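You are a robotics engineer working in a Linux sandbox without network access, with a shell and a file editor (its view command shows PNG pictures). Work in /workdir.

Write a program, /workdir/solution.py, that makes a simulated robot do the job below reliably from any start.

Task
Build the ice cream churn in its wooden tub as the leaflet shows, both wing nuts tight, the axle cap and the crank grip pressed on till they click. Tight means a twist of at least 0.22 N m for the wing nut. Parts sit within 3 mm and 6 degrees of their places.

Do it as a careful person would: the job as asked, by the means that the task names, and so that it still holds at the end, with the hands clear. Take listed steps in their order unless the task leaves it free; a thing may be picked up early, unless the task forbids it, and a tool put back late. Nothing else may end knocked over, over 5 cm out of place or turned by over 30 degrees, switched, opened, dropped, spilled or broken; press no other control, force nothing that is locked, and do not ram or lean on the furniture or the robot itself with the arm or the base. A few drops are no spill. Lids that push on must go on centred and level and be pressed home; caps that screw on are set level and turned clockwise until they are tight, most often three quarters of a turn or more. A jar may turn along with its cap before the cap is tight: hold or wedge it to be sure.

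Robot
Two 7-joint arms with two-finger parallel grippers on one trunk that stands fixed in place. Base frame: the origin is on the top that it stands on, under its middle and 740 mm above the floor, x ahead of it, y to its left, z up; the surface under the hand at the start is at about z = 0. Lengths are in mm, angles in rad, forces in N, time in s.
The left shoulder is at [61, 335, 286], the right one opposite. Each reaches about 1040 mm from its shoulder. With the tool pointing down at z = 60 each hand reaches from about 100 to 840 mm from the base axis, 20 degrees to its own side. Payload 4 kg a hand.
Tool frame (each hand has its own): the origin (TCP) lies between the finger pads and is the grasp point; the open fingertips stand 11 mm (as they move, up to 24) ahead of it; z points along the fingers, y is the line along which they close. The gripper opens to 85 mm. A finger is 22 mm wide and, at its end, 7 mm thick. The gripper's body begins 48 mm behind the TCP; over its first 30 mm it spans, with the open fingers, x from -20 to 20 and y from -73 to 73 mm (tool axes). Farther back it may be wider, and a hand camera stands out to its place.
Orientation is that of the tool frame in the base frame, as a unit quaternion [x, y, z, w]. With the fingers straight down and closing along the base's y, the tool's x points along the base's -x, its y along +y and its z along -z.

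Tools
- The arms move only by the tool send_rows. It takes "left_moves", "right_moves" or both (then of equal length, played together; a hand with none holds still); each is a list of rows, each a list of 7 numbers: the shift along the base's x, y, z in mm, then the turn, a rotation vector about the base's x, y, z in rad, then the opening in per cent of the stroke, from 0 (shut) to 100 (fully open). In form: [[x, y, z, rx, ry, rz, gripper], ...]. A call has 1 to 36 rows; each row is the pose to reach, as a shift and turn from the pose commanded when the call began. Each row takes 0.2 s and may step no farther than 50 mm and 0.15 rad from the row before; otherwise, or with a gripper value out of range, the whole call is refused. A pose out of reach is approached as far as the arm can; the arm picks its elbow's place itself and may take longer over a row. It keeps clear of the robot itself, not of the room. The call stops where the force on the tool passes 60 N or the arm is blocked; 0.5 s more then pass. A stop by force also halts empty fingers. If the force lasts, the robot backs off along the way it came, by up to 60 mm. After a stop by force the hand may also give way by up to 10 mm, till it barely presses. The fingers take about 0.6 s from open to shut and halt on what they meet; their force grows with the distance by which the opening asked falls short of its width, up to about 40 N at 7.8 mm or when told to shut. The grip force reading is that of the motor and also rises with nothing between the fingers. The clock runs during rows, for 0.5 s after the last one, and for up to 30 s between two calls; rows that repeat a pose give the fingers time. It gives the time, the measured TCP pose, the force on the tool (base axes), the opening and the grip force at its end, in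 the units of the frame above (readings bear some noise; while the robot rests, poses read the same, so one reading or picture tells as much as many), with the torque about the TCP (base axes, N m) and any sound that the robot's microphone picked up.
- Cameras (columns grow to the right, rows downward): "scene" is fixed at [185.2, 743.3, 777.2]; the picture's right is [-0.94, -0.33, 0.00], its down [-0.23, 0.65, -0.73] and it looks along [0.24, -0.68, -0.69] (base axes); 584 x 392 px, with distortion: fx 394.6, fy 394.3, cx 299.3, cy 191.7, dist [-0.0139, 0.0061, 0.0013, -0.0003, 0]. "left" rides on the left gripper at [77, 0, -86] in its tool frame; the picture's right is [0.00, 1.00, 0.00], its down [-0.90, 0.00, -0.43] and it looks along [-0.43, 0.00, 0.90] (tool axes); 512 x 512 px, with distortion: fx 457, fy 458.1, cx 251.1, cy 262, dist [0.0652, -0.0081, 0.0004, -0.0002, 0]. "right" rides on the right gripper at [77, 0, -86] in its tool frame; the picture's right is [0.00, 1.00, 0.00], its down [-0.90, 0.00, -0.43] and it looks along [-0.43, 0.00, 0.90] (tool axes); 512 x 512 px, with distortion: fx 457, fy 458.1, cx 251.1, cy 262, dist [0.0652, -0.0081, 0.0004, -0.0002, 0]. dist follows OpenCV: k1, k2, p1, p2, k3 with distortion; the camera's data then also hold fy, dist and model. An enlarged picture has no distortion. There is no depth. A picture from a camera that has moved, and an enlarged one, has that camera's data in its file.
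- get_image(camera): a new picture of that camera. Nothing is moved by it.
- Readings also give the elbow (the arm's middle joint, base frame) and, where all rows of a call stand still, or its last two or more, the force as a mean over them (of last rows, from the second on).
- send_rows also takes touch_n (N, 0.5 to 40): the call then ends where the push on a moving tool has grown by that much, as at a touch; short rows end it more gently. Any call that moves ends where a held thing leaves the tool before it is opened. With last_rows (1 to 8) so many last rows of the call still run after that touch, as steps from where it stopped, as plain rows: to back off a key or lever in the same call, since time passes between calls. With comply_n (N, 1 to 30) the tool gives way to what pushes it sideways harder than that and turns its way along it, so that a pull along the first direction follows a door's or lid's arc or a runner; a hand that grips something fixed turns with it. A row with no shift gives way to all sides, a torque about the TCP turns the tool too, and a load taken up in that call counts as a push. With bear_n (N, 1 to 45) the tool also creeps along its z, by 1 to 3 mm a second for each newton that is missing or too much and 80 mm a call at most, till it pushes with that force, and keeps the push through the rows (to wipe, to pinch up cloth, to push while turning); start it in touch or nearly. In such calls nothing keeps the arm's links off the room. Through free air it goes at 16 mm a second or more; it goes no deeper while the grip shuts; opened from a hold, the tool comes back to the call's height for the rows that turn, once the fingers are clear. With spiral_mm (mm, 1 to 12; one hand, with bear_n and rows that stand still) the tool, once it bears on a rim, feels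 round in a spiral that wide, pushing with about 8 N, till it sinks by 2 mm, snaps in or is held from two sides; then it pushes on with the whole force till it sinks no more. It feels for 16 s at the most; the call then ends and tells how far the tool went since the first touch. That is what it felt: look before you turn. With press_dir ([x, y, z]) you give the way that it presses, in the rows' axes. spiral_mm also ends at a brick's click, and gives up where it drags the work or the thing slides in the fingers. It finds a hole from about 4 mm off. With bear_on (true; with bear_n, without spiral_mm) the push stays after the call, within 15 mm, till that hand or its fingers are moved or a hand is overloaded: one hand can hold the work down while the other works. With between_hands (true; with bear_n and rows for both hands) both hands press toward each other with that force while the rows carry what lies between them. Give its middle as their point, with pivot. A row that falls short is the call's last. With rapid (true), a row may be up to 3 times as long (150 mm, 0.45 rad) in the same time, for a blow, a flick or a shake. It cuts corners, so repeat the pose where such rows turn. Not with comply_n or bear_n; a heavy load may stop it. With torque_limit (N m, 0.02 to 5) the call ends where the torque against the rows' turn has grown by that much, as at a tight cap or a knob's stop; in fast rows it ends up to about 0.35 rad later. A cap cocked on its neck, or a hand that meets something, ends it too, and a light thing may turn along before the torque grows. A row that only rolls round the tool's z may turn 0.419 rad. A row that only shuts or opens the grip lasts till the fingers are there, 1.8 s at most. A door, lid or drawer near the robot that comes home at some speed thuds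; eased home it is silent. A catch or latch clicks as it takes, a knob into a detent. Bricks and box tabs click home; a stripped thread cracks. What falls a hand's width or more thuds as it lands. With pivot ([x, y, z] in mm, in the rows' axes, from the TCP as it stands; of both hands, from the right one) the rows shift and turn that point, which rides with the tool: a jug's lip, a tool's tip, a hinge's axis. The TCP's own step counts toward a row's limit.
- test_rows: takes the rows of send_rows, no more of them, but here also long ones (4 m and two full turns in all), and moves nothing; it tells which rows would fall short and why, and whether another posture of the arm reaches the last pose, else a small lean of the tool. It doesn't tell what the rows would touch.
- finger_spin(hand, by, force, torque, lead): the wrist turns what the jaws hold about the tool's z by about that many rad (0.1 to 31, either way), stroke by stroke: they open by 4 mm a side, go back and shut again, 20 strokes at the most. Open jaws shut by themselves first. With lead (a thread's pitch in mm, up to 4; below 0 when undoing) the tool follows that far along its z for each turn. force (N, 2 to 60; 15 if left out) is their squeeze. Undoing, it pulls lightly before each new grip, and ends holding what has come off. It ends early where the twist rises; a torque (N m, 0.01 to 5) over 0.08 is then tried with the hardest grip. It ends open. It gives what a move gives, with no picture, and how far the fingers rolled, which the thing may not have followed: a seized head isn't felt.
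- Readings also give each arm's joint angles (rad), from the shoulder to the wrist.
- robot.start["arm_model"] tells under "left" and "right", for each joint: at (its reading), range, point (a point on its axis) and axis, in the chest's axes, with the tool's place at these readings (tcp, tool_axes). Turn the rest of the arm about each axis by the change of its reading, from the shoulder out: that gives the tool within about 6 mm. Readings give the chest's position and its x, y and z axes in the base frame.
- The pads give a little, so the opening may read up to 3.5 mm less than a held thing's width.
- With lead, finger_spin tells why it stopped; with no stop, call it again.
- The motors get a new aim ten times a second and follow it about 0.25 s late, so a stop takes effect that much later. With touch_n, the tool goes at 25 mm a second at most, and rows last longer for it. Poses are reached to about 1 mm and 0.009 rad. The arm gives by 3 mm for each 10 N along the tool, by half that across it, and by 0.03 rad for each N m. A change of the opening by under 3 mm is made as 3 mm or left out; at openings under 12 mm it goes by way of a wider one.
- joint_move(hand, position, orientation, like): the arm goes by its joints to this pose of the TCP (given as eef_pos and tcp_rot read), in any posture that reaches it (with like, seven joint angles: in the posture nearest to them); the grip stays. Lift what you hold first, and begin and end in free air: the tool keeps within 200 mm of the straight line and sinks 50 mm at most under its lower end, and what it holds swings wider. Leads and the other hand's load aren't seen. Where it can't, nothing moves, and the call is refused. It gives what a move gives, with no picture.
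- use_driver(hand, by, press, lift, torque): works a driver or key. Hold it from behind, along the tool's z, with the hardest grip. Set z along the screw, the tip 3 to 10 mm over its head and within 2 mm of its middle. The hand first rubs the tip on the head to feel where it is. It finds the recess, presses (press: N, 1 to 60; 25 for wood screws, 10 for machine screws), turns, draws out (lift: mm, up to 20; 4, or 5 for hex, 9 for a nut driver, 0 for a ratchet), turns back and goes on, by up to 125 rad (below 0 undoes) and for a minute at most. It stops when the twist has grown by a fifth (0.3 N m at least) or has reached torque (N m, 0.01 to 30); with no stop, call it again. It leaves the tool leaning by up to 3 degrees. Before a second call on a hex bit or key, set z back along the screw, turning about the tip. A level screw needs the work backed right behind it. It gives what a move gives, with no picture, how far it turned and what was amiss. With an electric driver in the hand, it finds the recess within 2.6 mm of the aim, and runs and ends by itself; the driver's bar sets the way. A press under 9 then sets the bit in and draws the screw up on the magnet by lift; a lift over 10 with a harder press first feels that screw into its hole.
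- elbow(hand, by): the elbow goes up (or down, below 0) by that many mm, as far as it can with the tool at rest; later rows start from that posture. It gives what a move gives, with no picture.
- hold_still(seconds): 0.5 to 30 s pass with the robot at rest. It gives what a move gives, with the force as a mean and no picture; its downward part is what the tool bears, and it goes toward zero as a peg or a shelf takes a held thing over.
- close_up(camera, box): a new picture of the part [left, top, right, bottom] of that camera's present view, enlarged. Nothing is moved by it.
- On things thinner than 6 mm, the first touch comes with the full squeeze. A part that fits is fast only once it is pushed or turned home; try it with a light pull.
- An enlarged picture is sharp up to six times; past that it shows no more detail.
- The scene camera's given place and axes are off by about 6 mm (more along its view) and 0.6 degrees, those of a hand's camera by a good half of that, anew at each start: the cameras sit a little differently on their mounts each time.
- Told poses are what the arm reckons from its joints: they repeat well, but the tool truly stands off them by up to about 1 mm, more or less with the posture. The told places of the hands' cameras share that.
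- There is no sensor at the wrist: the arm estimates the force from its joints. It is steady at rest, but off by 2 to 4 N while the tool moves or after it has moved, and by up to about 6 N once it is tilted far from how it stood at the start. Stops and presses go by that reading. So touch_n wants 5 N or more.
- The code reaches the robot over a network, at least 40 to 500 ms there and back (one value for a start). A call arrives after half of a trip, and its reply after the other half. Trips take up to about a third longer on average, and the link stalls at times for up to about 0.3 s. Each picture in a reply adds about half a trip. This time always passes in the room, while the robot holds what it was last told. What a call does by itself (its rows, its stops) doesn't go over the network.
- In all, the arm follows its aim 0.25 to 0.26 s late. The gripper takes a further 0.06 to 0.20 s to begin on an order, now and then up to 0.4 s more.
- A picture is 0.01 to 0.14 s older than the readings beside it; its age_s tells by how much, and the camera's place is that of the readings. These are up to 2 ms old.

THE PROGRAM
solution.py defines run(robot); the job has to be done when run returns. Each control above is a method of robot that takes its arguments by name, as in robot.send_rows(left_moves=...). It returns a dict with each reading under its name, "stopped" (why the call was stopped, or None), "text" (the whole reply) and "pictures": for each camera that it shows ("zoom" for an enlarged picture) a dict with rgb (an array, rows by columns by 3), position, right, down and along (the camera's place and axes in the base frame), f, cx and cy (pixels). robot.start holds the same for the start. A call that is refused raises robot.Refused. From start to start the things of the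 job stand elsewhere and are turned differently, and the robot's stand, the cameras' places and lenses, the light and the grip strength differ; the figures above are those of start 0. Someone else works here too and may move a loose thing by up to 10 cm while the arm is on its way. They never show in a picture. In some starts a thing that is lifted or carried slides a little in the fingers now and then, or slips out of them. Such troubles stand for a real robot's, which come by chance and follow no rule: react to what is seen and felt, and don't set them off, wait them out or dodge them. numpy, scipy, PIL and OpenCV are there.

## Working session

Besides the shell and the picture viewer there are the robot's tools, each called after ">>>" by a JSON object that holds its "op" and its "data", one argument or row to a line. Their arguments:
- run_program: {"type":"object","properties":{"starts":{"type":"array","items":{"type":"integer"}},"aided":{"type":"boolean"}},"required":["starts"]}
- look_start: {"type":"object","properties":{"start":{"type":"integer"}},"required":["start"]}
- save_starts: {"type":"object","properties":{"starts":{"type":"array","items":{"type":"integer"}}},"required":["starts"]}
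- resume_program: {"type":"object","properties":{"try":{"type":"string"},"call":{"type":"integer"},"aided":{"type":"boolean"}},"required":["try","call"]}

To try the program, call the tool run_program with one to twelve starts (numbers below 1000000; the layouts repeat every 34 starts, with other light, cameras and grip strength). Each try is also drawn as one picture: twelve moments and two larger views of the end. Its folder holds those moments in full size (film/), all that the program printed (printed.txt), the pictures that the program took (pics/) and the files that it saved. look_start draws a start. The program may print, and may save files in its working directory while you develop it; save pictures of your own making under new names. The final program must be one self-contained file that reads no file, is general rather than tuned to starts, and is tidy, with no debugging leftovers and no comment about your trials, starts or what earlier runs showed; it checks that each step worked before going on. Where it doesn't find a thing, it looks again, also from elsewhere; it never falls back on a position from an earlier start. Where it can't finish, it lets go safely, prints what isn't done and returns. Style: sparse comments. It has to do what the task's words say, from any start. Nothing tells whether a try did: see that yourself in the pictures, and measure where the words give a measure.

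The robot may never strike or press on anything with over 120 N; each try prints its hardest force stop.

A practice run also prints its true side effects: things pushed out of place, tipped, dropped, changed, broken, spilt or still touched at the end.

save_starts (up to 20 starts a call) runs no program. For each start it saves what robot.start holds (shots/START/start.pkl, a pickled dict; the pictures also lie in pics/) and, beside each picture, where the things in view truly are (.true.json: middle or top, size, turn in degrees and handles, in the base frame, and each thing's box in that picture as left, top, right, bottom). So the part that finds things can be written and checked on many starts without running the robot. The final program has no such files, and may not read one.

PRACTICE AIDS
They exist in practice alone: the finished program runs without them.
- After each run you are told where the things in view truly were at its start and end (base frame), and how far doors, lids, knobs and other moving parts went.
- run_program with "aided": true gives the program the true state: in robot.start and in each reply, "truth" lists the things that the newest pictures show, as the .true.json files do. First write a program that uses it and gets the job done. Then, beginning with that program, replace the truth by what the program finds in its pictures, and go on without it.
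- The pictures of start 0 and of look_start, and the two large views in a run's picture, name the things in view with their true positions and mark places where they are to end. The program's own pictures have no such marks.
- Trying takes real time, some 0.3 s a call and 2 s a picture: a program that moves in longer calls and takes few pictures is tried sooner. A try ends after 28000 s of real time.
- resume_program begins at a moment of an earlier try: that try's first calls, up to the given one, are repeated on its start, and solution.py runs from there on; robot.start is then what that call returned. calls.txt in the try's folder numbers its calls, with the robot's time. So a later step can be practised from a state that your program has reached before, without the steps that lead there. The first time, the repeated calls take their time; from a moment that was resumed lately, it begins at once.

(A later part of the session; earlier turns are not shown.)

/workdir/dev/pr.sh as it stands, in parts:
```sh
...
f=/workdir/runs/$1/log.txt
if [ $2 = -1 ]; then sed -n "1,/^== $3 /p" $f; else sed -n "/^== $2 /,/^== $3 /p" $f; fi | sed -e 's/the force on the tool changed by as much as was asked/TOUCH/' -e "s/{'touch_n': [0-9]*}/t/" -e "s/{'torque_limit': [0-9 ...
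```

```bash
cd /workdir; L=runs/046_start49/log.txt; n=$(grep -n "TROUBLE" $L | tail -1 | cut -d: -f1); sed -n "$((n-14)),$((n+16))p" $L | sed -e 's/the force on the tool changed by as much as was asked/TOUCH/' | cut -c1-200; echo; L=runs/046_start37/log.txt; n=$(grep -n "TROUBLE" $L | tail -1 | cut -d: -f1); sed -n "$((n-48)),$((n+22))p" $L | grep -vE "^[0-9]+ #[0-9]+ enter .*[0-9] +$" | sed -e 's/the force on the tool changed by as much as was asked/TOUCH/' | cut -c1-190
```

```text
1235 #704 lift_clear r [-0.2, 0.0, 30.3, -0.0] {'touch_n': 20} part=[ 357.9 -100.4   31.6] F=[-0.9, 1.0, -1.4] w=26.4  
   [178] measure_hold crankgrip d=[ 0.1  0.2  1.4 -0.1 -1.1 -0.1] sc=0.29>0.69/124 at [ 357.6 -100.8   30.2   -0.9    0.6  -74.6] true-est=[ 0.1  0.7 -0.2] yaw=-2.0 tilt=0
1238 #706 swing r  J part=[ 357.8 -100.9  190.3] F=[0.4, -0.1, -2.1] w=26.4  
1241 #707 swing r  J part=[194.   14.5 243.5] F=[0.7, 0.1, 0.1] w=20.5  
   [179] measure_hold crankgrip d=[-3.5 -0.3  9.5  2.6 41.7 -4. ] sc=-0.05>0.27/81 at [192.2  26.8 239.6  36.9   2.4   3.4] true-est=[ 0.6 -4.9 61.5] yaw=177.0 tilt=90
   [180] track bridge d=[ 0.1 -0.8  0.  -0.   0.   0. ] sc=0.83>0.88/59 at [194.8  50.1 160.    0.   -0.  -90. ] true-est=[ 0.2  0.9 -0.5] yaw=-90.0 tilt=0
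   [181] pinpoint crank d=[-0.3 -2.5 -0.  -0.  -0.   0. ] sc=0.00>0.70/16 at [194.7  -0.5 193.3  -3.8   3.8  90.1] true-est=[0.3 2.3 1.1] yaw=90.0 tilt=1
1245 #711 aim r [0.7, 73.8, -5.6, -0.1]  part=[194.   58.7 237.3] F=[0.4, -0.5, -0.1] w=20.5  
   [182] measure_hold crankgrip d=[ 5.4 -0.7 25.5  1.6 28.4 -4.5] sc=-0.03>0.25/72 at [192.4  61.9 214.3  30.9   3.    4.6] true-est=[-0.8 36.4 79.6] yaw=-104.0 tilt=124
1247 #713 enter r [1.5, 37.2, -23.1, -0.1] {'touch_n': 7} part=[192.6  61.7 214.5] F=[0.5, -0.5, -0.2] w=20.5  
1249 #714 settle r [-1.1, -2.8, -18.8, -0.0] {'touch_n': 7} part=[192.   59.  195.3] F=[0.6, -1.0, 0.8] w=20.5  
1250 #715 back_off r [0.0, 0.0, 0.0, 0.0]  tcp=[193.8  75.6 263.8] F=[0.8, -1.0, 1.4] w=28.1  
1251 #716 back_off r [-1.1, 13.9, 19.9, -0.0]  tcp=[192.9  85.7 278.5] F=[1.3, -0.9, -0.8] w=28.1  
   [183] measure crankgrip d=[ 0.   1.4 -0.7 -0.2  0.2  3.2] sc=0.07>0.22/103 at [192.1  60.5 194.6  30.6   3.9   7.7] true-est=[ 10.9  78.6 -29.7] yaw=149.0 tilt=85
!! TROUBLE Lost the crank grip is not in its seat ['build', 'advance', 'inspect']
1253 #718 back_off r [0.0, 0.0, 0.0, 0.0]  tcp=[192.8  85.6 278.8] F=[1.6, -0.6, -1.1] w=36.0  
1254 #719 back_off r [-1.2, 13.6, 20.1, -0.0]  tcp=[192.4  86.4 280.8] F=[2.8, -1.0, -1.0] w=36.0  
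1254 #720 lift_clear r [-0.3, -1.2, 0.1, -0.0] {'touch_n': 20} tcp=[192.   85.4 281.5] F=[3.0, -0.8, -0.6] w=36.0  
   [184] marked [[201.0, 127.0, 180.0]]
   [185] identify/search_churn crank grip ok=True seed=[201. 127. 180.] rank=13.1 rel=0.89 at [206.3 149.1 180.2  72.4  55.3 -68.1] lean=84 true-est=[ 0.5 -0.3 -0.2] yaw=149.0 tilt=85 3s
  plan crank grip left cost=7.5 w=27 tilt=39/46 from [206. 149. 180.  84.  -0.  -8.] to [357. -99.   0.   0.   0. -30.] cpu=115
1288 #736 approach l [0.0, 0.0, 0.0, 0.0]  tcp=[210.4 144.7 391.6] F=[-1.7, 0.0, 0.7] w=43.2  
   [186] locate_approach crankgrip d=[ 0.5 -0.3  0.  -0.   0.  -0. ] sc=0.73>0.92/124 at [206.8 148.8 180.2  84.3  -0.3  -8.2] true-est=[ 0.  -0.  -0.2] yaw=149.0 tilt=85
       rel=1.18
1299 #739 approach l [6.0, 77.3, -25.2, -0.0]  tcp=[205.   87.7 231.5] F=[-0.1, 0.2, 0.8] w=43.2  
   [187] approach crankgrip d=[-0.2  0.2 -0.3 -0.  -0.   0.3] sc=0.72>0.84/114 at [206.6 149.1 179.9  84.3  -0.   -8. ] true-est=[ 0.1 -0.2  0.1] yaw=149.0 tilt=85
1302 #741 approach l [-0.2, 25.9, -32.6, 0.0] {'touch_n': 12} tcp=[204.5 113.1 199.1] F=[-1.7, 1.3, -0.1] w=43.2  
1304 #742 pick l [0.0, 0.0, 0.0, 0.0]  tcp=[204.4 113.1 199. ] F=[-1.8, 1.0, 0.1] w=26.4  
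1306 #743 lift_clear l [-0.2, 0.1, 49.8, -0.0] {'touch_n': 20} part=[206.1 149.4 230.7] F=[-1.2, 0.9, -0.4] w=26.4  
   [188] measure_hold crankgrip d=[-1.   0.9 -0.7 -1.1 -0.2  9.5] sc=0.30>0.85/93 at [209.8 147.6 230.1  83.6  -1.8 -18.3] true-est=[-0.5 -0.2  0.5] yaw=134.0 tilt=83
1310 #745 swing l  J part=[209.7 149.5 348.5] F=[0.2, 0.9, -0.3] w=26.4  

       rel=0.93
1106 #610 approach l [11.0, -47.7, -65.0, -0.0]  tcp=[ 335.2 -359.3   68.4] F=[1.1, 0.5, 1.3] w=52.6  
   [152] approach crank d=[ 0.1 -0.1  0.2  0.   0.   0.1] sc=0.90>0.92/240 at [ 336.5 -363.     0.2    0.     0.   -77.1] true-est=[ 1.4  0.4 -0.2] yaw=-77.0 tilt=0
1108 #612 approach l [0.9, -2.6, -42.5, 0.0] {'touch_n': 12} tcp=[ 336.1 -362.2   24.7] F=[0.8, 0.6, 1.0] w=52.6  
1110 #613 pick l [0.0, 0.0, 0.0, 0.0]  tcp=[ 336.6 -362.    25.1] F=[0.7, 0.7, 0.7] w=36.0  
1112 #614 lift_clear l [0.1, -0.1, 30.2, 0.0] {'touch_n': 20} part=[ 336.8 -362.2   30.4] F=[0.6, 1.1, -1.1] w=36.0  
   [153] measure_hold crank d=[ 0.2  0.   0.9 -0.  -0.3 -0.2] sc=0.64>0.88/239 at [ 336.7 -362.5   29.5    0.2    0.5  -76.9] true-est=[ 1.1 -0.1  0.7] yaw=-77.0 tilt=0
1115 #616 swing l  J part=[ 353.3 -338.8   59. ] F=[0.5, 0.4, -0.2] w=36.0  
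1117 #617 swing l  J part=[ 367.4 -313.4   88.6] F=[0.0, -0.5, 0.5] w=36.0  
1118 #618 swing l  J part=[ 378.6 -283.1  115.8] F=[0.3, 0.2, -1.1] w=36.0  
1120 #619 swing l  J part=[ 386.3 -251.5  142.7] F=[0.6, 2.1, 0.3] w=36.0  
1122 #620 swing l  J part=[ 392.1 -216.8  167.1] F=[-0.4, 0.8, 0.7] w=36.0  
1124 #621 swing l  J part=[ 393.6 -180.6  190. ] F=[1.3, 0.6, 1.2] w=36.0  
1127 #622 swing l  J part=[ 387.4 -102.9  228.6] F=[-0.2, 1.5, 0.4] w=36.0  
   [154] measure_hold crank d=[ 0.1  0.   0.  -0.1 -0.2 -0. ] sc=0.88>0.89/239 at [ 387.4 -102.9  228.6   -0.3    0.2   89.7] true-est=[ 0.5 -0.2  0.6] yaw=90.0 tilt=0
   [155] track bridge d=[0.1 0.1 0.  0.  0.  0. ] sc=0.76>0.77/113 at [343.4   0.3 160.    0.   -0.  -90.2] true-est=[ 0.6  0.7 -0.5] yaw=-90.0 tilt=0
   [156] pinpoint largegear d=[ 1.5  0.5 -0.  -0.   0.   0.4] sc=0.27>0.52/64 at [344.7 -47.2 178.    0.   -0.  -89.7] true-est=[-0.7  0.2  0. ] yaw=-90.0 tilt=0
1130 #626 aim l [-44.2, 55.2, 4.3, 0.0]  part=[343.4 -47.2 232.6] F=[-0.2, 1.7, -1.7] w=36.0  
   [157] measure_hold crank d=[-0.1 -0.   0.1 -0.1 -0.1  0. ] sc=0.76>0.76/239 at [343.4 -47.3 232.5  -0.1  -0.1  90.6] true-est=[1.  0.3 0.5] yaw=91.0 tilt=0
1137 #630 enter l [1.7, 0.5, -10.9, 0.0] {'touch_n': 7} part=[344.2 -47.8 199.7] F=[2.2, 1.6, 1.5] w=36.0 TOUCH 
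1140 #632 enter l [0.2, -0.5, -7.4, -0.0] {'touch_n': 7} part=[344.3 -47.3 199.8] F=[0.6, 1.2, 0.9] w=36.0 TOUCH 
1143 #634 enter l [-0.2, -0.4, -7.4, -0.0] {'touch_n': 7} part=[344.9 -46.  199.8] F=[0.5, 1.5, 1.8] w=36.0 TOUCH 
1146 #636 enter l [-0.2, 0.4, -7.5, 0.0] {'touch_n': 7} part=[344.5 -47.6 199.4] F=[0.1, 1.3, 1.5] w=36.0 TOUCH 
1149 #638 enter l [-0.2, -0.1, -7.5, -0.0] {'touch_n': 7} part=[344.3 -47.  199.6] F=[0.5, 0.6, 1.4] w=36.0 TOUCH 
1152 #640 enter l [-0.1, -0.0, -7.5, -0.0] {'touch_n': 7} part=[345.3 -46.9 199.6] F=[1.4, 0.8, 1.7] w=36.0 TOUCH 
1156 #642 enter l [-0.1, 0.2, -7.6, 0.0] {'touch_n': 7} part=[343.9 -46.4 199.5] F=[0.3, 1.3, 2.1] w=36.0 TOUCH 
1159 #644 enter l [0.1, -0.4, -7.3, -0.0] {'touch_n': 7} part=[345.7 -47.6 199.7] F=[0.0, 1.3, 2.3] w=36.0 TOUCH 
1162 #646 enter l [-0.2, -0.1, -7.5, -0.0] {'touch_n': 7} part=[344.2 -47.8 199.5] F=[-0.3, 1.0, 1.4] w=36.0 TOUCH 
1165 #648 enter l [0.1, 0.2, -7.3, 0.0] {'touch_n': 7} part=[345.5 -46.3 199.7] F=[-0.6, 1.8, 1.1] w=36.0 TOUCH 
1168 #650 enter l [0.2, 0.3, -7.4, -0.0] {'touch_n': 7} part=[344.6 -45.4 199.7] F=[0.9, 0.6, 0.9] w=36.0 TOUCH 
1172 #652 enter l [-0.2, 0.0, -7.3, -0.0] {'touch_n': 7} part=[344.8 -48.1 199.4] F=[-0.4, 0.1, 1.6] w=36.0 TOUCH 
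1178 #656 enter l [-0.1, -0.3, -6.4, 0.0] {'touch_n': 7} part=[345.9 -46.5 200.5] F=[0.2, 0.8, 1.1] w=36.0 TOUCH 
!! TROUBLE Trouble the crank does not go in ['insert', 'enter']
1180 #657 lift_clear l [0.1, 0.4, 30.0, 0.0] {'touch_n': 20} part=[345.6 -46.2 231.2] F=[0.6, -0.2, -0.3] w=36.0  
1188 #658 swing l  J part=[328.6  13.8 325. ] F=[0.8, 0.4, 0.8] w=36.0  
   [158] track bridge d=[-0.3  0.9  0.   0.   0.  -0.1] sc=0.77>0.76/74 at [343.1   1.2 160.    0.   -0.  -90.3] true-est=[ 0.9 -0.2 -0.5] yaw=-90.0 tilt=0
1196 #660 swing l  J part=[ 387.7 -101.9  228.9] F=[1.2, 1.1, 0.6] w=36.0  
   [159] measure_hold crank d=[ 0.4  0.  -0.3  0.1 -9.  -0. ] sc=0.46>0.87/238 at [ 387.6 -102.6  229.3   -7.     7.2   90.1] true-est=[0.5 0.6 0.2] yaw=90.0 tilt=8
   [160] track bridge d=[ 0.4 -1.3  0.   0.  -0.   0.1] sc=0.60>0.76/116 at [343.6  -0.  160.    0.   -0.  -90.2] true-est=[ 0.4  1.  -0.5] yaw=-90.0 tilt=0
   [161] pinpoint largegear d=[ 0.8 -0.7  0.  -0.  -0.  -1.7] sc=0.26>0.50/65 at [345.6 -48.2 178.    0.   -0.  -91.5] true-est=[-1.6  0.2  0. ] yaw=-92.0 tilt=0
1199 #664 aim l [-44.4, 50.5, 3.6, -0.0]  part=[343.2 -47.2 233.2] F=[-0.8, 1.5, 0.2] w=36.0  
   [162] measure_hold crank d=[-0.  -0.   0.1 -0.  -0.   0. ] sc=0.76>0.76/238 at [343.1 -47.2 233.1   0.1   0.2  88.6] true-est=[0.2 0.3 0.9] yaw=89.0 tilt=1
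1206 #668 enter l [2.3, -0.4, -11.1, 0.0] {'touch_n': 7} part=[345.3 -48.3 199.8] F=[0.0, 1.0, 1.6] w=36.0 TOUCH 
1209 #670 enter l [0.3, 0.1, -7.3, -0.0] {'touch_n': 7} part=[345.2 -48.3 199.6] F=[-0.2, 1.4, -0.1] w=36.0 TOUCH 
1212 #672 enter l [-0.3, -0.2, -7.4, -0.0] {'touch_n': 7} part=[345.7 -47.3 199.7] F=[-0.6, 1.7, 0.3] w=36.0 TOUCH 
1215 #674 enter l [0.4, 0.0, -7.4, 0.0] {'touch_n': 7} part=[345.5 -48.8 199.8] F=[0.4, 0.9, 1.3] w=36.0 TOUCH 
1219 #676 enter l [0.2, -0.2, -7.5, 0.0] {'touch_n': 7} part=[344.5 -47.9 199.5] F=[1.2, 0.2, -0.2] w=36.0 TOUCH 
1222 #678 enter l [0.1, 0.2, -7.5, -0.0] {'touch_n': 7} part=[345.9 -47.9 199.5] F=[0.7, 0.5, 1.3] w=36.0 TOUCH 
```

```bash
cd /workdir; ls dev; wc -l dev/p[0-9]*.py; ls runs | tail -12
```

```text
build.sh
c1.py
c2.py
c3.py
d_aid.py
d_data.py
d_drop.py
d_fit.py
d_fm.py
d_log.py
d_rec.py
d_sift.py
d_slip.py
d_state.py
drops.sh
e1.py
e2.py
e3.py
e4.py
e5.py
e6.py
ed.py
fake.py
layout.py
m.py
mount0.pkl
mount0b.pkl
p1_base.py
p2_shape.py
p3_parts.py
p4_view.py
p5_arm.py
p6_rig.py
p7_plan.py
p8_scout.py
p9_job.py
pr.sh
ref_mounts.pkl
resume.py
s1.py
sc.py
stats.py
t.py
t2.py
t3.py
t4.py
t5.py
t6.py
u.py
x0.py
x1.py
   154 dev/p1_base.py
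   171 dev/p2_shape.py
   224 dev/p3_parts.py
   421 dev/p4_view.py
    55 dev/p5_arm.py
   313 dev/p6_rig.py
   267 dev/p7_plan.py
   262 dev/p8_scout.py
   609 dev/p9_job.py
  2476 total
045_start25
045_start5
045_start6
045_start8
046_start35
046_start37
046_start38
046_start41
046_start44
046_start48
046_start49
046_start54
```

```bash
cd /workdir; cat dev/p9_job.py | sed -n 1,420p
```

```text
# ---------------------------------------------------------------- the job

PECKS = [(0, 0), (0, 0)] + [(1, k * PI / 2) for k in (0, 2, 1, 3)] + [(1.7, k * PI / 4) for k in (1, 5, 3, 7, 0, 4, 2, 6)]
MESHING = [(0.6, 0), (1.4, 0)] + [(1.4, side * a) for a in (0.04, 0.08, 0.12, 0.16) for side in (1, -1)]
PITCH = 1.25
STUD_REACH = 690
PUSH_FITS = (CAP, GRIP)
ROCKING = (-0.38, 0.16, -0.08, 0.025)


class Job:
    def __init__(self, robot):
        self.rig = Rig(robot)
        self.scout, self.planner = Scout(self.rig), Planner(self.rig)
        self.tub, self.cranked = self.scout.tub, False

    def built(self, kind):
        return next((t for t in self.rig.things if t.kind is kind and t.seat is not None), None)

    # ---- taking and leaving parts

    def approach(self, part, plan):
        """Brings the open fingers round a part, which is measured twice on the way."""
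        rig, hand, kind = self.rig, plan.hand, part.kind
        self.scout.calibrate(hand)
        part.T, grasp, opening = plan.start, plan.skew @ plan.grasp, plan.width + plan.extra
        self.planner.shunned.append(part.T @ grasp)
        if opening < rig.width(hand):
            rig.set_fingers(hand, opening)
        rig.opening[hand] = opening
        tool = part.T @ grasp
        others, points, near = rig.scenery(part), apply(part.T, part.shape.sparse), tool @ shift(z=-45)
        looks = [tool @ shift(-x, 0, -z) for z in (110, 85, 60) for x in (45, 20, 0)] + [tool @ shift(-80, 0, -110)]
        looks.sort(key=lambda T: -min(rig.camera_at(hand, T).sees(points, others).mean(), 0.5))
        rig.travel(hand, next((T for T in looks if rig.can_pass(hand, [T, near], 4)), near))
        first = rig.view(hand, part.surroundings(14))
        score, T = locate(first, kind, part.T, part.middle, 12, others, sweep=0.8)
        if score < 0.55 * kind.clarity * min(1, 0.1 + 1.5 * first.sees(points, others).mean()):
            raise Missed(f"the {part.name} is not where it was")
        part.T = relabel(kind, T, part.T)
        if not self.planner.stance(hand, [part], part.T @ grasp, opening, 40, 15, plan.slack):
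            raise Trouble(f"the {part.name} needs another grasp")
        rig.glide(hand, part.T @ grasp @ shift(z=-42))
        rig.check_move(hand)
        second = rig.view(hand, part.surroundings(8))
        T = refine([first, second], part.shape, part.T, (5, 5, 1, 0, 0, 0.1), 2.0, others)
        if len(second.edges_of(part.shape, T, others)) > 25 and second.score(part.shape, T, others) < 0.35 * kind.clarity:
            raise Missed(f"the {part.name} is not where it was")
        part.T = shift(z=part.T[2, 3] - T[2, 3]) @ T
        rig.glide(hand, part.T @ grasp, pace=6, touch_n=12)
        if rig.now["stopped"]:
            raise Missed(f"the fingers met something at the {part.name}")
        if norm((rig.tool(hand) - part.T @ grasp)[:3, 3]) > 2 + plan.slack:
            raise Trouble(f"the hand fell short of the {part.name}")

    def pick(self, part, plan):
        rig, hand = self.rig, plan.hand
        self.approach(part, plan)
        hold = inv(rig.tool(hand)) @ part.T @ plan.skew
        hold[1, 3] = inv(plan.grasp)[1, 3]
        rig.set_fingers(hand, 0)
        if not max(1.5, plan.width - 6) < rig.width(hand) < plan.width + 2 + plan.slack:
            raise Missed(f"the fingers missed the {part.name}")
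        rig.held, rig.hold, rig.squeezed = part, hold, rig.width(hand)
        self.planner.shunned.pop()
        rig.lift_clear(hand)
        self.measure_hold()

    def measure_hold(self):
        """Measures how the held part sits in the fingers, where it may have slid or swung."""
        rig, part = self.rig, self.rig.held
        points = apply(rig.load, part.shape.sparse)
        view = rig.view(rig.hand, np.r_[points - 6, points + 6])
        frame = rig.tool(rig.hand) @ shift(z=finger_tip(rig.width(rig.hand)) - 4)
        score, T = fit_hold(view, part.shape, rig.load, frame)
        if score < 0.3 * part.kind.clarity:
            raise Unclear(f"it is not clear how the {part.name} sits in the fingers")
        rig.hold = inv(rig.tool(rig.hand)) @ T

    def lower(self, T, pace):
        """Lowers the held part to T unless it meets something, and tells how far above T it is."""
        rig = self.rig
        rig.glide(rig.hand, T @ inv(rig.hold), pace=pace, touch_n=7)
        return rig.load[2, 3] - T[2, 3]

    def release(self):
        rig = self.rig
        rig.held.T, rig.held = rig.load, None
        self.back_off()

    def back_off(self):
        rig, hand = self.rig, self.rig.hand
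        rig.set_fingers(hand, max(rig.opening[hand], min(rig.width(hand) + LOOSE, STROKE)))
        rig.glide(hand, rig.tool(hand) @ shift(z=-24), pace=10)

    def put_down(self, goals):
        """Leaves the held part on the table in one of these poses, the first if it can."""
        rig, hand, part = self.rig, self.rig.hand, self.rig.held
        costs = [(stance[0] + (T is not goals[0]), T) for T in goals if (stance := self.planner.leaving(T))]
        if not costs:
            raise Trouble(f"there is no place for the {part.name}")
        goal = min(costs, key=lambda option: option[0])[1]
        rig.travel(hand, shift(z=30) @ goal @ inv(rig.hold))
        with contextlib.suppress(Unclear):
            self.measure_hold()
        if self.lower(shift(z=6) @ goal, 5) < 15:
            self.lower(shift(z=-2) @ goal, 1.5)
        if rig.load[2, 3] > goal[2, 3] + 6 and len(self.planner.taken) < 4:
            self.planner.taken.append(goal[:2, 3])
            raise Trouble(f"something is under the {part.name}")
        self.release()
        part.T = goal
        rig.lift_clear(hand)
        if lean_of(goal) > 0.01 or part.last_seen is not None:
            part.forget()

    def set_aside(self):
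        """Leaves the held part anywhere: upright if that can be done, else as it hangs."""
        rig, part = self.rig, self.rig.held
        rig.lift_clear(rig.hand)
        spots = self.planner.spots(part)
        hanging = part.shape.grounded(pose(rot=rig.load[:3, :3]))
        for rest in (np.eye(4), hanging):
            goals = [T for spot in spots for T in self.planner.placings(part, spot, rest, 2 * PI)]
            if any(map(self.planner.leaving, goals)):
                break
        self.put_down(goals)

    def shove(self, part):
        """Pushes a part out of a place where the fingers can't take it."""
        rig, (hand, start, end) = self.rig, self.planner.to_shove(part)
        rig.set_fingers(hand, 0)
        rig.travel(hand, start @ shift(z=-45))
        rig.glide(hand, start, pace=6, touch_n=12)
        if not rig.now["stopped"]:
            rig.glide(hand, end, pace=5, touch_n=9)
            part.T = pose(0.8 * (rig.tool(hand) - start)[:3, 3] * (1, 1, 0)) @ part.T
        self.recover()

    def swivel(self, can):
        """Drags a lying can round under the open fingertips, as it would roll away from a push."""
        rig, (hand, tool, drag, angle) = self.rig, self.planner.to_swivel(can)
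        rig.travel(hand, tool @ shift(z=-45))
        rig.set_fingers(hand, ASTRIDE)
        rig.glide(hand, tool @ shift(z=6), pace=2, touch_n=7)
        hold = inv(rig.tool(hand)) @ can.T
        rig.set_fingers(hand, ASTRIDE - 8)
        rig.glide(hand, pose(drag) @ rig.tool(hand), pace=5, touch_n=20)
        if not rig.now["stopped"]:
            rig.roll(hand, angle, 0.1, torque_limit=1.5)
        can.T = rig.tool(hand) @ hold
        self.recover()

    # ---- putting parts in

    def seat_by(self, step, mouth):
        """Where a part belongs, going by one of its mouths."""
        hosts = mouth.host, next((m.host for m in step.mouths if m.keyed), TUB)
        seat, keyed = (host.T @ inv(host.seat) @ step.seat for host in map(self.built, hosts))
        return seat @ turn(Z * yaw_of(inv(seat) @ keyed))

    def entry(self, step, mouth, spin, rise=0.0):
        """The pose of a part as it comes to a mouth, or some way before that."""
        return self.seat_by(step, mouth) @ shift(z=mouth.entry - step.seat[2, 3] + rise) @ spin

    def feature(self, step, mouth):
        """The host of a mouth, the mouth's middle, and the piece of the host that shows where it is."""
        host = self.built(mouth.host)
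        middle = apply(inv(host.seat), (*step.seat[:2, 3], mouth.height))
        return host, apply(host.T, middle), host.shape.near(middle, mouth.size or 130)

    def lookout(self, step, spin):
        """A tool pose near the seat from which the mouth shows past the held part, and its height over the mouth."""
        rig, hand, first = self.rig, self.rig.hand, step.mouths[0]
        host, _, piece = self.feature(step, next((m for m in step.mouths if m.size), first))
        points = apply(host.T, piece.edges[::len(piece.edges) // 40 + 1, :3])
        best = -np.inf, None, None
        for rise, x, y in itertools.product((22, 12, 35, 55, 85, 120, 150), (55, 30, 0, -40), (0, 45, -45)):
            over = self.entry(step, first, spin, rise) @ inv(rig.hold)
            look = over @ shift(-x, y)
            merit = -0.002 * (2 * abs(rise - 22) + abs(x - 55) + abs(y))
            if merit + 1 > best[0]:
                merit += rig.camera_at(hand, look).sees(points, [(rig.held.shape, look @ rig.hold), *rig.scenery(host)]).mean()
                if merit > best[0] and rig.can_pass(hand, [look, over], 6):
                    best = merit, look, rise
        if best[1] is None:
            raise Trouble("there is no room over the seat")
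        return best[1:]

    def track_churn(self):
        """Brings the churn's pose up to date from where the hand is."""
        if not self.scout.track(self.rig.view(self.rig.hand), 0.35, 0.01 if self.built(BRIDGE) else 0.001):
            raise Trouble("the tub is not where it was")

    def aim(self, step, spin):
        """Brings the held part over its seat, and measures on the way where the mouths are."""
        rig, hand = self.rig, self.rig.hand
        look, rise = self.lookout(step, spin)
        rig.travel(hand, look)
        self.measure_hold()
        self.track_churn()
        for mouth in step.mouths:
            if mouth.size:
                host, middle, piece = self.feature(step, mouth)
                view = rig.view(hand, middle + (mouth.size + 5) * np.r_[np.eye(3), -np.eye(3)])
                yaws = np.linspace(-0.8, 0.7, 16) if mouth.keyed or mouth.host is PADDLE else [0]
                score, T = pinpoint(view, piece, host.T, middle, yaws, rig.in_sight(host))
                if score > 0.25:
                    host.T = T
        rig.glide(hand, self.entry(step, step.mouths[0], spin, rise) @ inv(rig.hold))
        rig.check_move(hand)
        self.measure_hold()

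    def enter(self, step, mouth, spin):
        """Lowers the held part into a mouth; where it meets the rim, it tries again a little aside."""
        rig, hand = self.rig, self.rig.hand
        entry = self.entry(step, mouth, spin)
        if rig.load[2, 3] > entry[2, 3] + 7 and not any(self.lower(entry @ shift(z=4), 5) < 2.5 for _ in range(3)):
            raise Trouble("something is in the way")
        if mouth.play:
            asides = [pose(mouth.play * r * way(yaw_of(rig.tool(hand)) + a)) for r, a in PECKS]
        else:
            outward = self.built(BRIDGE).T[:3, 0]
            asides = [pose(out * outward) @ about(entry[:3, 3], Z * a) for out, a in MESHING]
        if rig.held.kind is BUSH and mouth.host is BRIDGE:
            twist = about(entry[:3, 3], Z * 0.7 * np.sign(rig.joints(hand)[6] * rig.arms[hand].signs[6]))
            asides[2:] = [aside @ twist for aside in asides[:10]]
        for k, aside in enumerate(asides):
            if k:
                rig.glide(hand, aside @ entry @ shift(z=3) @ inv(rig.hold), pace=2)
            if self.lower(aside @ entry @ shift(z=-4.5), 1.5) < 2:
                return
        raise Trouble(f"the {rig.held.name} does not go in")

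    def settle(self, step):
        """Lowers the held part the rest of the way, easing it to and fro if it sticks."""
        rig = self.rig
        _, _, axis, at = self.seat_by(step, step.mouths[-1])[:3].T
        seat = pose(axis * (at[2] - rig.load[2, 3])) @ rig.load
        short = 5.0 if step.kind in PUSH_FITS else 2.5
        for k, (r, a) in enumerate(PECKS[:6]):
            if k:
                rig.glide(rig.hand, shift(z=2) @ rig.tool(rig.hand))
            twist = turn(Z * 0.15 * (k % 2) * (step.kind.period == 0))
            if self.lower(shift(z=-1.5) @ pose(0.7 * r * way(a)) @ seat @ twist, 3) < 1.5 + short:
                return
        if rig.load[2, 3] > at[2] + short + 3:
            raise Trouble(f"the {rig.held.name} does not go home")

    def line_up(self, step, spin):
        """Centres the held part on the bridge and turns it, with what is geared to it, into line."""
        rig, bridge = self.rig, self.built(BRIDGE)
        seat = bridge.T @ inv(bridge.seat) @ step.seat @ spin
        aside = np.clip((seat - rig.load)[:2, 3], -1.5, 1.5)
        turned = about(rig.load[:3, 3], Z * yaw_of(inv(rig.load) @ seat))
        rig.glide(rig.hand, shift(*aside, 0.8) @ turned @ rig.tool(rig.hand))

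    def insert(self, step, spin):
        rig = self.rig
        for tries_left in (2, 1, 0):
            try:
                self.aim(step, spin)
                rig.heard = ""
                for mouth in step.mouths:
                    self.enter(step, mouth, spin)
                if step.kind is NUT:
                    return self.start_thread()
                self.settle(step)
                if step.kind in (SMALL_GEAR, LARGE_GEAR, CRANK):
                    self.line_up(step, spin)
                return
            except Trouble as trouble:
                if not (tries_left and rig.held):
                    raise
                report(trouble)
                rig.lift_clear(rig.hand)
                self.scout.measure_tub()

    def measure(self, part, yaws=(0,)):
        """The score of a part close before the hand, whose pose is brought up to date."""
        view, others = self.rig.view(self.rig.hand, part.surroundings(6)), self.rig.scenery(part)
        T = max((part.T @ turn(Z * yaw) for yaw in yaws), key=lambda T: view.score(part.shape, T, others, slack=1.0))
        part.T = refine([view], part.shape, T, (1.5, 1.5, 1, 0.02, 0.02, 0.1), 3.0, others)
        return view.score(part.shape, part.T, others)

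    def inspect(self, part, step):
        """Checks that a part that was let go sits in its seat, and counts it as built in."""
        seat, sag = self.seat_by(step, step.mouths[-1]), SAG if part.kind is CRANK else np.eye(4)
        part.T, part.seat = part.T @ sag, None
        if self.measure(part) < 0.3 * part.kind.clarity:
            raise Lost(f"the {part.name} is not in its seat")
        miss, pushed = inv(seat) @ part.T @ inv(sag), part.kind in PUSH_FITS
        if norm(miss[:2, 3]) > 4 or miss[2, 3] > (9 if pushed else 4) or lean_of(miss) > 0.1:
            raise Trouble(f"the {part.name} does not sit right")
        part.seat = step.seat
        part.T = relabel(part.kind, seat @ flat(*miss[:2, 3] * pushed, yaw_of(miss)), self.tub.T @ step.seat) @ sag

    # ---- wing nuts

    def stroke_start(self, at, hold):
        """The heading of a nut from which the wrist best makes a clockwise half turn."""
        def strain(yaw):
            ends = [self.rig.arms[self.rig.hand].solve(pose(at) @ turn(Z * (yaw - a)) @ inv(hold)) for a in (0, PI / 2, PI)]
            return np.inf if any(q is None for q in ends) else max(abs(q[6]) for q in ends)

        return min(np.arange(0, 2 * PI, 0.1), key=strain)

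    def start_thread(self):
        """Sets the held nut on its stud, gives it half a turn and tries it with a light pull."""
        rig, hand = self.rig, self.rig.hand
        self.lower(shift(z=-3) @ rig.load, 1)
        rig.roll(hand, -PI, 0.16, -PITCH / 2, torque_limit=0.6)
        before, height = rig.push(hand), rig.load[2, 3]
        rig.glide(hand, shift(z=4) @ rig.tool(hand), pace=0.8, touch_n=7)
        if not rig.now["stopped"] and before - rig.push(hand) < 5:
            raise Trouble("the wing nut did not take the thread")
        rig.glide(hand, shift(z=height - rig.load[2, 3]) @ rig.tool(hand))

    def feels_tight(self, slack):
        """Turns on in small steps, and tells whether the twist comes to about twice what is asked."""
        rig, twists = self.rig, []
        while len(twists) < 10:
            twists.append(rig.twist(rig.hand) - slack)
            recent = np.mean(twists[-3:])
            if twists[-1] > 0.75 or (len(twists) >= 3 and recent > 0.48):
                return True
            if len(twists) >= 4 and recent < 0.15:
                break
            rig.roll(rig.hand, -0.1, 0.06)
        return False

    def tighten(self, nut):
        """Runs a nut down by half turns. The fingers hold its hub, and their edges drive its wings."""
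        rig, hand, down = self.rig, self.rig.hand, nut.seat[2, 3]
        grasp = grasp_of(NUT.holds[0], np.eye(4), 0, 0)
        start, idle = self.stroke_start(nut.T[:3, 3], inv(grasp)), []
        rig.set_fingers(hand, 48)
        if norm(rig.tool(hand)[:3, 3] - apply(nut.T, grasp[:3, 3])) > 10:
            rig.travel(hand, flat(*nut.T[:2, 3], start, nut.T[2, 3] + 24) @ grasp)
        for _ in range(22):
            rig.roll(hand, wrap(start - yaw_of(rig.tool(hand) @ inv(grasp)) - 2.1) + 2.1, 0.4)
            idle.append(rig.twist(hand))
            if self.measure(nut) < 0.4 * NUT.clarity:
                nut.seat = None
                raise Lost("the wing nut is not on its stud")
            early = wrap(yaw_of(nut.T) - start + 1.1, PI) - 1.1
            nut.T = flat(*nut.T[:2, 3], start + early, max(nut.T[2, 3], down))
            rig.glide(hand, nut.T @ grasp, pace=5, touch_n=12)
            rig.set_fingers(hand, 0)
            hold = inv(rig.tool(hand)) @ nut.T
            rig.roll(hand, -PI - early, 0.16, -PITCH / 2, torque_limit=0.5)
            resists = rig.now["stopped"] or rig.twist(hand) - np.median(idle) > 0.3
            tight = resists and nut.T[2, 3] < down + 2.5 and self.feels_tight(np.median(idle))
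            nut.T = rig.tool(hand) @ hold
            rig.set_fingers(hand, 48)
            if tight:
                return self.back_off()
        raise Trouble("the wing nut does not come tight")

    # ---- push fits

    def hover(self, part, places, yaws=np.arange(24) * PI / 12, along=()):
        """Takes open fingers to just over a built-in part that is to go through these places, and gives the grasp."""
        hand, grasp = self.planner.steady(part, places, yaws, along)
        self.scout.calibrate(hand)
        self.rig.set_fingers(hand, part.kind.holds[0].width + WIDE)
        self.rig.travel(hand, pose(places[0]) @ grasp @ shift(z=-30))
        self.track_churn()
        return grasp

    def press(self, part):
        """Presses a part on with the shut fingertips, harder and harder till it clicks."""
        rig, hand, axis = self.rig, self.rig.hand, part.T[:3, 2]
        if rig.clicked:
            return
        tool = pose(apply(part.T, Z * part.shape.box[1, 2]), rig.tool(hand)[:3, :3]) @ shift(z=-finger_tip(0))
        rig.glide(hand, pose(14 * axis) @ tool)
        rig.set_fingers(hand, 0)
        idle, depth = rig.push(hand), 0.0
        rig.glide(hand, pose(-3 * axis) @ tool, pace=2, touch_n=7)
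        while not rig.clicked and rig.push(hand) - idle < 49 and depth < 30 and rig.tool(hand)[2, 3] > tool[2, 3] - 7:
            rig.rows(hand, np.outer((-1, -2), (*axis, 0, 0, 0)))
            depth += 2
        rig.rows(hand, np.outer(np.linspace(0, depth + 12, 6)[1:], (*axis, 0, 0, 0)))
        if not rig.clicked:
            raise Trouble(f"the {part.name} did not click")

    def crank_stroke(self, angles):
        """Pushes the grip through these angles round the axle. It is stiff on its pin, so the fingers stay loose."""
        rig, crank, grip = self.rig, self.built(CRANK), self.built(GRIP)

        def places():
            return np.array([apply(about(crank.T[:3, 3], Z * a) @ crank.T, (62, 0, 7)) for a in angles])

        middle = yaw_of(crank.T) + (min(angles) + max(angles)) / 2
        grasp = self.hover(grip, places()[::3], (middle, middle + PI), [crank])
        self.measure_crank()
        rig.glide(rig.hand, pose(places()[0]) @ grasp, pace=5, touch_n=12)
        rig.check_move(rig.hand)
        rig.set_fingers(rig.hand, GRIP.holds[0].width + 3)
        rig.rows(rig.hand, np.c_[places() - places()[0], 0 * places()], touch_n=12)
        reached = apply(rig.tool(rig.hand) @ inv(grasp), (0, 0, 0))
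        crank.T = flat(*crank.T[:2, 3], heading(reached - crank.T[:3, 3]), crank.T[2, 3])
        self.back_off()
        self.measure_crank()

    def measure_crank(self):
        crank = self.built(CRANK)
        if self.measure(crank, np.linspace(-0.45, 0.45, 31)) < 0.4 * CRANK.clarity:
            raise Trouble("the crank is not where it should be")
        self.built(GRIP).T = crank.T @ shift(62, 0, 7)

    def crank_forward(self):
        """Turns the crank clockwise till it points outward, and rocks it there to even out the play in the gears."""
        crank, bridge = self.built(CRANK), self.built(BRIDGE)
        crank.T = crank.T @ inv(SAG)
        for _ in range(10):
            angle = wrap(yaw_of(crank.T) - yaw_of(bridge.T) - 2) + 2
            if abs(angle) < 0.04:
```

```bash
cd /workdir; sed -n 420,620p dev/p9_job.py
```

```text
            if abs(angle) < 0.04:
                self.cranked = True
                return
            stops = [0, -0.9] if angle > 0.9 else [0, *np.subtract(ROCKING, angle)]
            try:
                self.crank_stroke(np.concatenate([np.linspace(a, b, int(abs(b - a) / 0.1) + 2) for a, b in zip(stops, stops[1:])]))
            except Trouble as trouble:
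                report(trouble)
                self.recover()
                self.scout.measure_tub()
        raise Trouble("the crank does not turn")

    # ---- the whole

    def stud_offset(self):
        """The way from the farther stud to the base of the arm that would screw its nut on."""
        bases = [self.rig.arms[hand].root[:3, 3] for hand in self.planner.screwing_hands()]
        studs = apply(self.tub.T, [step.seat[:3, 3] for step in STEPS if step.kind is NUT])
        return max((min(((base - stud) * (1, 1, 0) for base in bases), key=norm) for stud in studs), key=norm)

    def draw_tub(self, offset):
        """Slides the tub by its rim, no farther than it takes to bring both studs within reach."""
        rig, tub = self.rig, self.tub
        length = min(norm(offset) - STUD_REACH + 12, 40)
        ways = itertools.product((0, 0.3, -0.3, 0.6, -0.6), (0, 0.25, -0.25, 0.5, -0.5), (rig.hand, other(rig.hand)), (0, PI))
        for aside, along, hand, flip in ways:
            pull = pose(length * way(heading(offset) + aside))
            angle = heading(offset) + aside + along - yaw_of(tub.T)
            grasp = grasp_of(Pinch(89 * way(angle) + 104 * Z, angle, 8, 8), tub.T, flip, 0)
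            room = rig.clearance(hand, raised(apply(pull @ tub.T, tub.shape.skin[::7]), 0), [tub], -200)
            stances = [self.planner.stance(hand, [], tub.T @ grasp, 24, 45, 30),
                       self.planner.stance(hand, [tub], pull @ tub.T @ grasp, 24, 24, 30)]
            if room > 3 and all(stances):
                break
        else:
            raise Trouble("the tub is too far away")
        self.scout.calibrate(hand)
        rig.travel(hand, tub.T @ grasp @ shift(z=-110))
        rig.set_fingers(hand, 24)
        rig.glide(hand, tub.T @ grasp, pace=6, touch_n=12)
        if not rig.now["stopped"]:
            rig.set_fingers(hand, 0)
            rig.glide(hand, pull @ rig.tool(hand), pace=3, touch_n=30)
            tub.T = pull @ tub.T
        self.recover()
        self.scout.measure_tub()

    def advance(self, part, step):
        """Makes the next move with a part that is not yet in its seat."""
        rig, seat = self.rig, self.seat_by(step, step.mouths[0])
        plan = self.planner.to_seat(part, part.T, step, seat)
        if plan is None:
            if plan := self.planner.to_stop(part, step, seat):
                self.pick(part, plan)
                return self.put_down(plan.goals)
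            (self.swivel if part.kind is CAN else self.shove)(part)
            return part.forget()
        spin = inv(seat) @ plan.goals[0]
        self.pick(part, plan)
        if part.kind is NUT:
            spin = turn(Z * (self.stroke_start(seat[:3, 3], rig.hold) - yaw_of(seat)))
        self.insert(step, spin)
        if part.kind is NUT:
            part.T, part.seat, rig.held = rig.load, step.seat, None
        else:
            self.release()
            self.inspect(part, step)

    def recover(self):
        """Gets the hand empty and into free air."""
        if self.rig.held:
            self.set_aside()
        else:
            self.back_off()
            self.rig.lift_clear(self.rig.hand)

    def choose(self, step):
        """The part for a step: the one that sits in its seat, or else the handiest of its kind."""
        parts = [part for part in self.scout.parts if part.kind is step.kind]
        seated = [part for part in parts if part.seat is step.seat]
        loose = [part for part in parts if part.seat is None]
        seat = self.seat_by(step, step.mouths[0])
        return seated[0] if seated else min(loose, key=lambda part: self.planner.to_seat(part, part.T, step, seat) is None)

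    def guesses(self, step):
        """Poses in which a part may have come to rest in its seat or on the way down to it."""
        seat, period = self.seat_by(step, step.mouths[0]), step.kind.period
        rises = sorted({0, 3, 6, *(mouth.entry - step.seat[2, 3] for mouth in step.mouths)})
        return [seat @ flat(0, 0, yaw, rise) for rise in rises for yaw in np.arange(0, period or 0.1, PI / 24)]

    def fasten(self, part):
        if part.kind is NUT and not part.fast:
            self.tighten(part)
        elif part.kind in PUSH_FITS and not part.fast:
            self.press(part)
        part.fast = True

    def review(self, part):
        """Looks the churn over, and checks that a part that fits in two ways is the right way round."""
        self.rig.lift_clear(self.rig.hand)
        overview, others = self.scout.overview(), self.rig.scenery(part)
        if part.kind in (PADDLE, BRIDGE):
            poses = [refine(overview.views, part.shape, T, (2, 2, 0, 0, 0, 0.1), 3.0, others)
                     for T in (part.T, part.T @ part.kind.guises[0])]
            right, wrong = (np.divide(*evidence(overview.views, part.shape, T, others)) for T in poses)
            if wrong > right + 0.08:
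                part.T, part.seat, part.fast = poses[1], None, False
                raise Trouble(f"the {part.name} is the wrong way round")
        self.scout.memory = overview

    def build(self, step):
        """Does one step of the leaflet, and tries again where it fails."""
        part, trouble, searches = self.choose(step), None, 0
        for _ in range(16):
            try:
                if trouble:
                    self.recover()
                    trouble = None
                if part.T is None:
                    self.scout.find_again(part, self.guesses(step))
                if part.seat is None:
                    self.advance(part, step)
                elif part.kind in PUSH_FITS and not part.fast:
                    self.hover(part, [part.T[:3, 3]])
                    self.inspect(part, step)
                    self.rig.heard = ""
                if part.seat is not None:
                    self.fasten(part)
                    return self.review(part)
            except Trouble as error:
                report(trouble := error)
                if isinstance(error, Lost):
                    part.forget()
                if isinstance(error, (Missed, Stuck)):
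                    part.mirages.append(part.last_seen)
                if (searches := searches + isinstance(error, (NotFound, Stuck))) > 2:
                    break
        raise Trouble(f"the {part.name} could not be built in")

    def complete(self, steps):
        """Works through some steps and turns the crank; a cap that pops off its catch then is pressed again."""
        for step in steps:
            self.build(step)
        self.rig.heard = ""
        self.crank_forward()
        if "pop" in self.rig.heard:
            self.built(CAP).fast = False
            self.build(STEPS[-1])

    def left_to_do(self):
        left = [f"the {part.name}" for part in self.scout.parts if not part.fast]
        return left if self.cranked else [*left, "turning the crank outward"]

    def prepare(self):
        self.scout.survey()
        self.planner.ground = Delaunay([thing.middle[:2] for thing in self.scout.parts])
        for _ in range(2):
            if norm(self.stud_offset()) > STUD_REACH:
                self.draw_tub(self.stud_offset())
        self.scout.memory = self.scout.overview()

    def let_go(self):
        """Lowers what is still held onto whatever is under it."""
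        if self.rig.held:
            self.lower(shift(z=-300) @ self.rig.load, 9)
            self.release()

    def stand_back(self):
        for action in (self.recover, self.let_go, lambda: self.rig.fold(self.rig.hand)):
            try:
                action()
            except Trouble as trouble:
                report(trouble)


def report(trouble):
    print(f"Trouble: {trouble}.")


def run(robot):
    job = Job(robot)
    try:
        job.prepare()
        job.complete(STEPS)
    except Trouble as trouble:
        report(trouble)
    finally:
        job.stand_back()
    left = job.left_to_do()
    print(f"Not done: {', '.join(left)}." if left else "The churn is built.")
```

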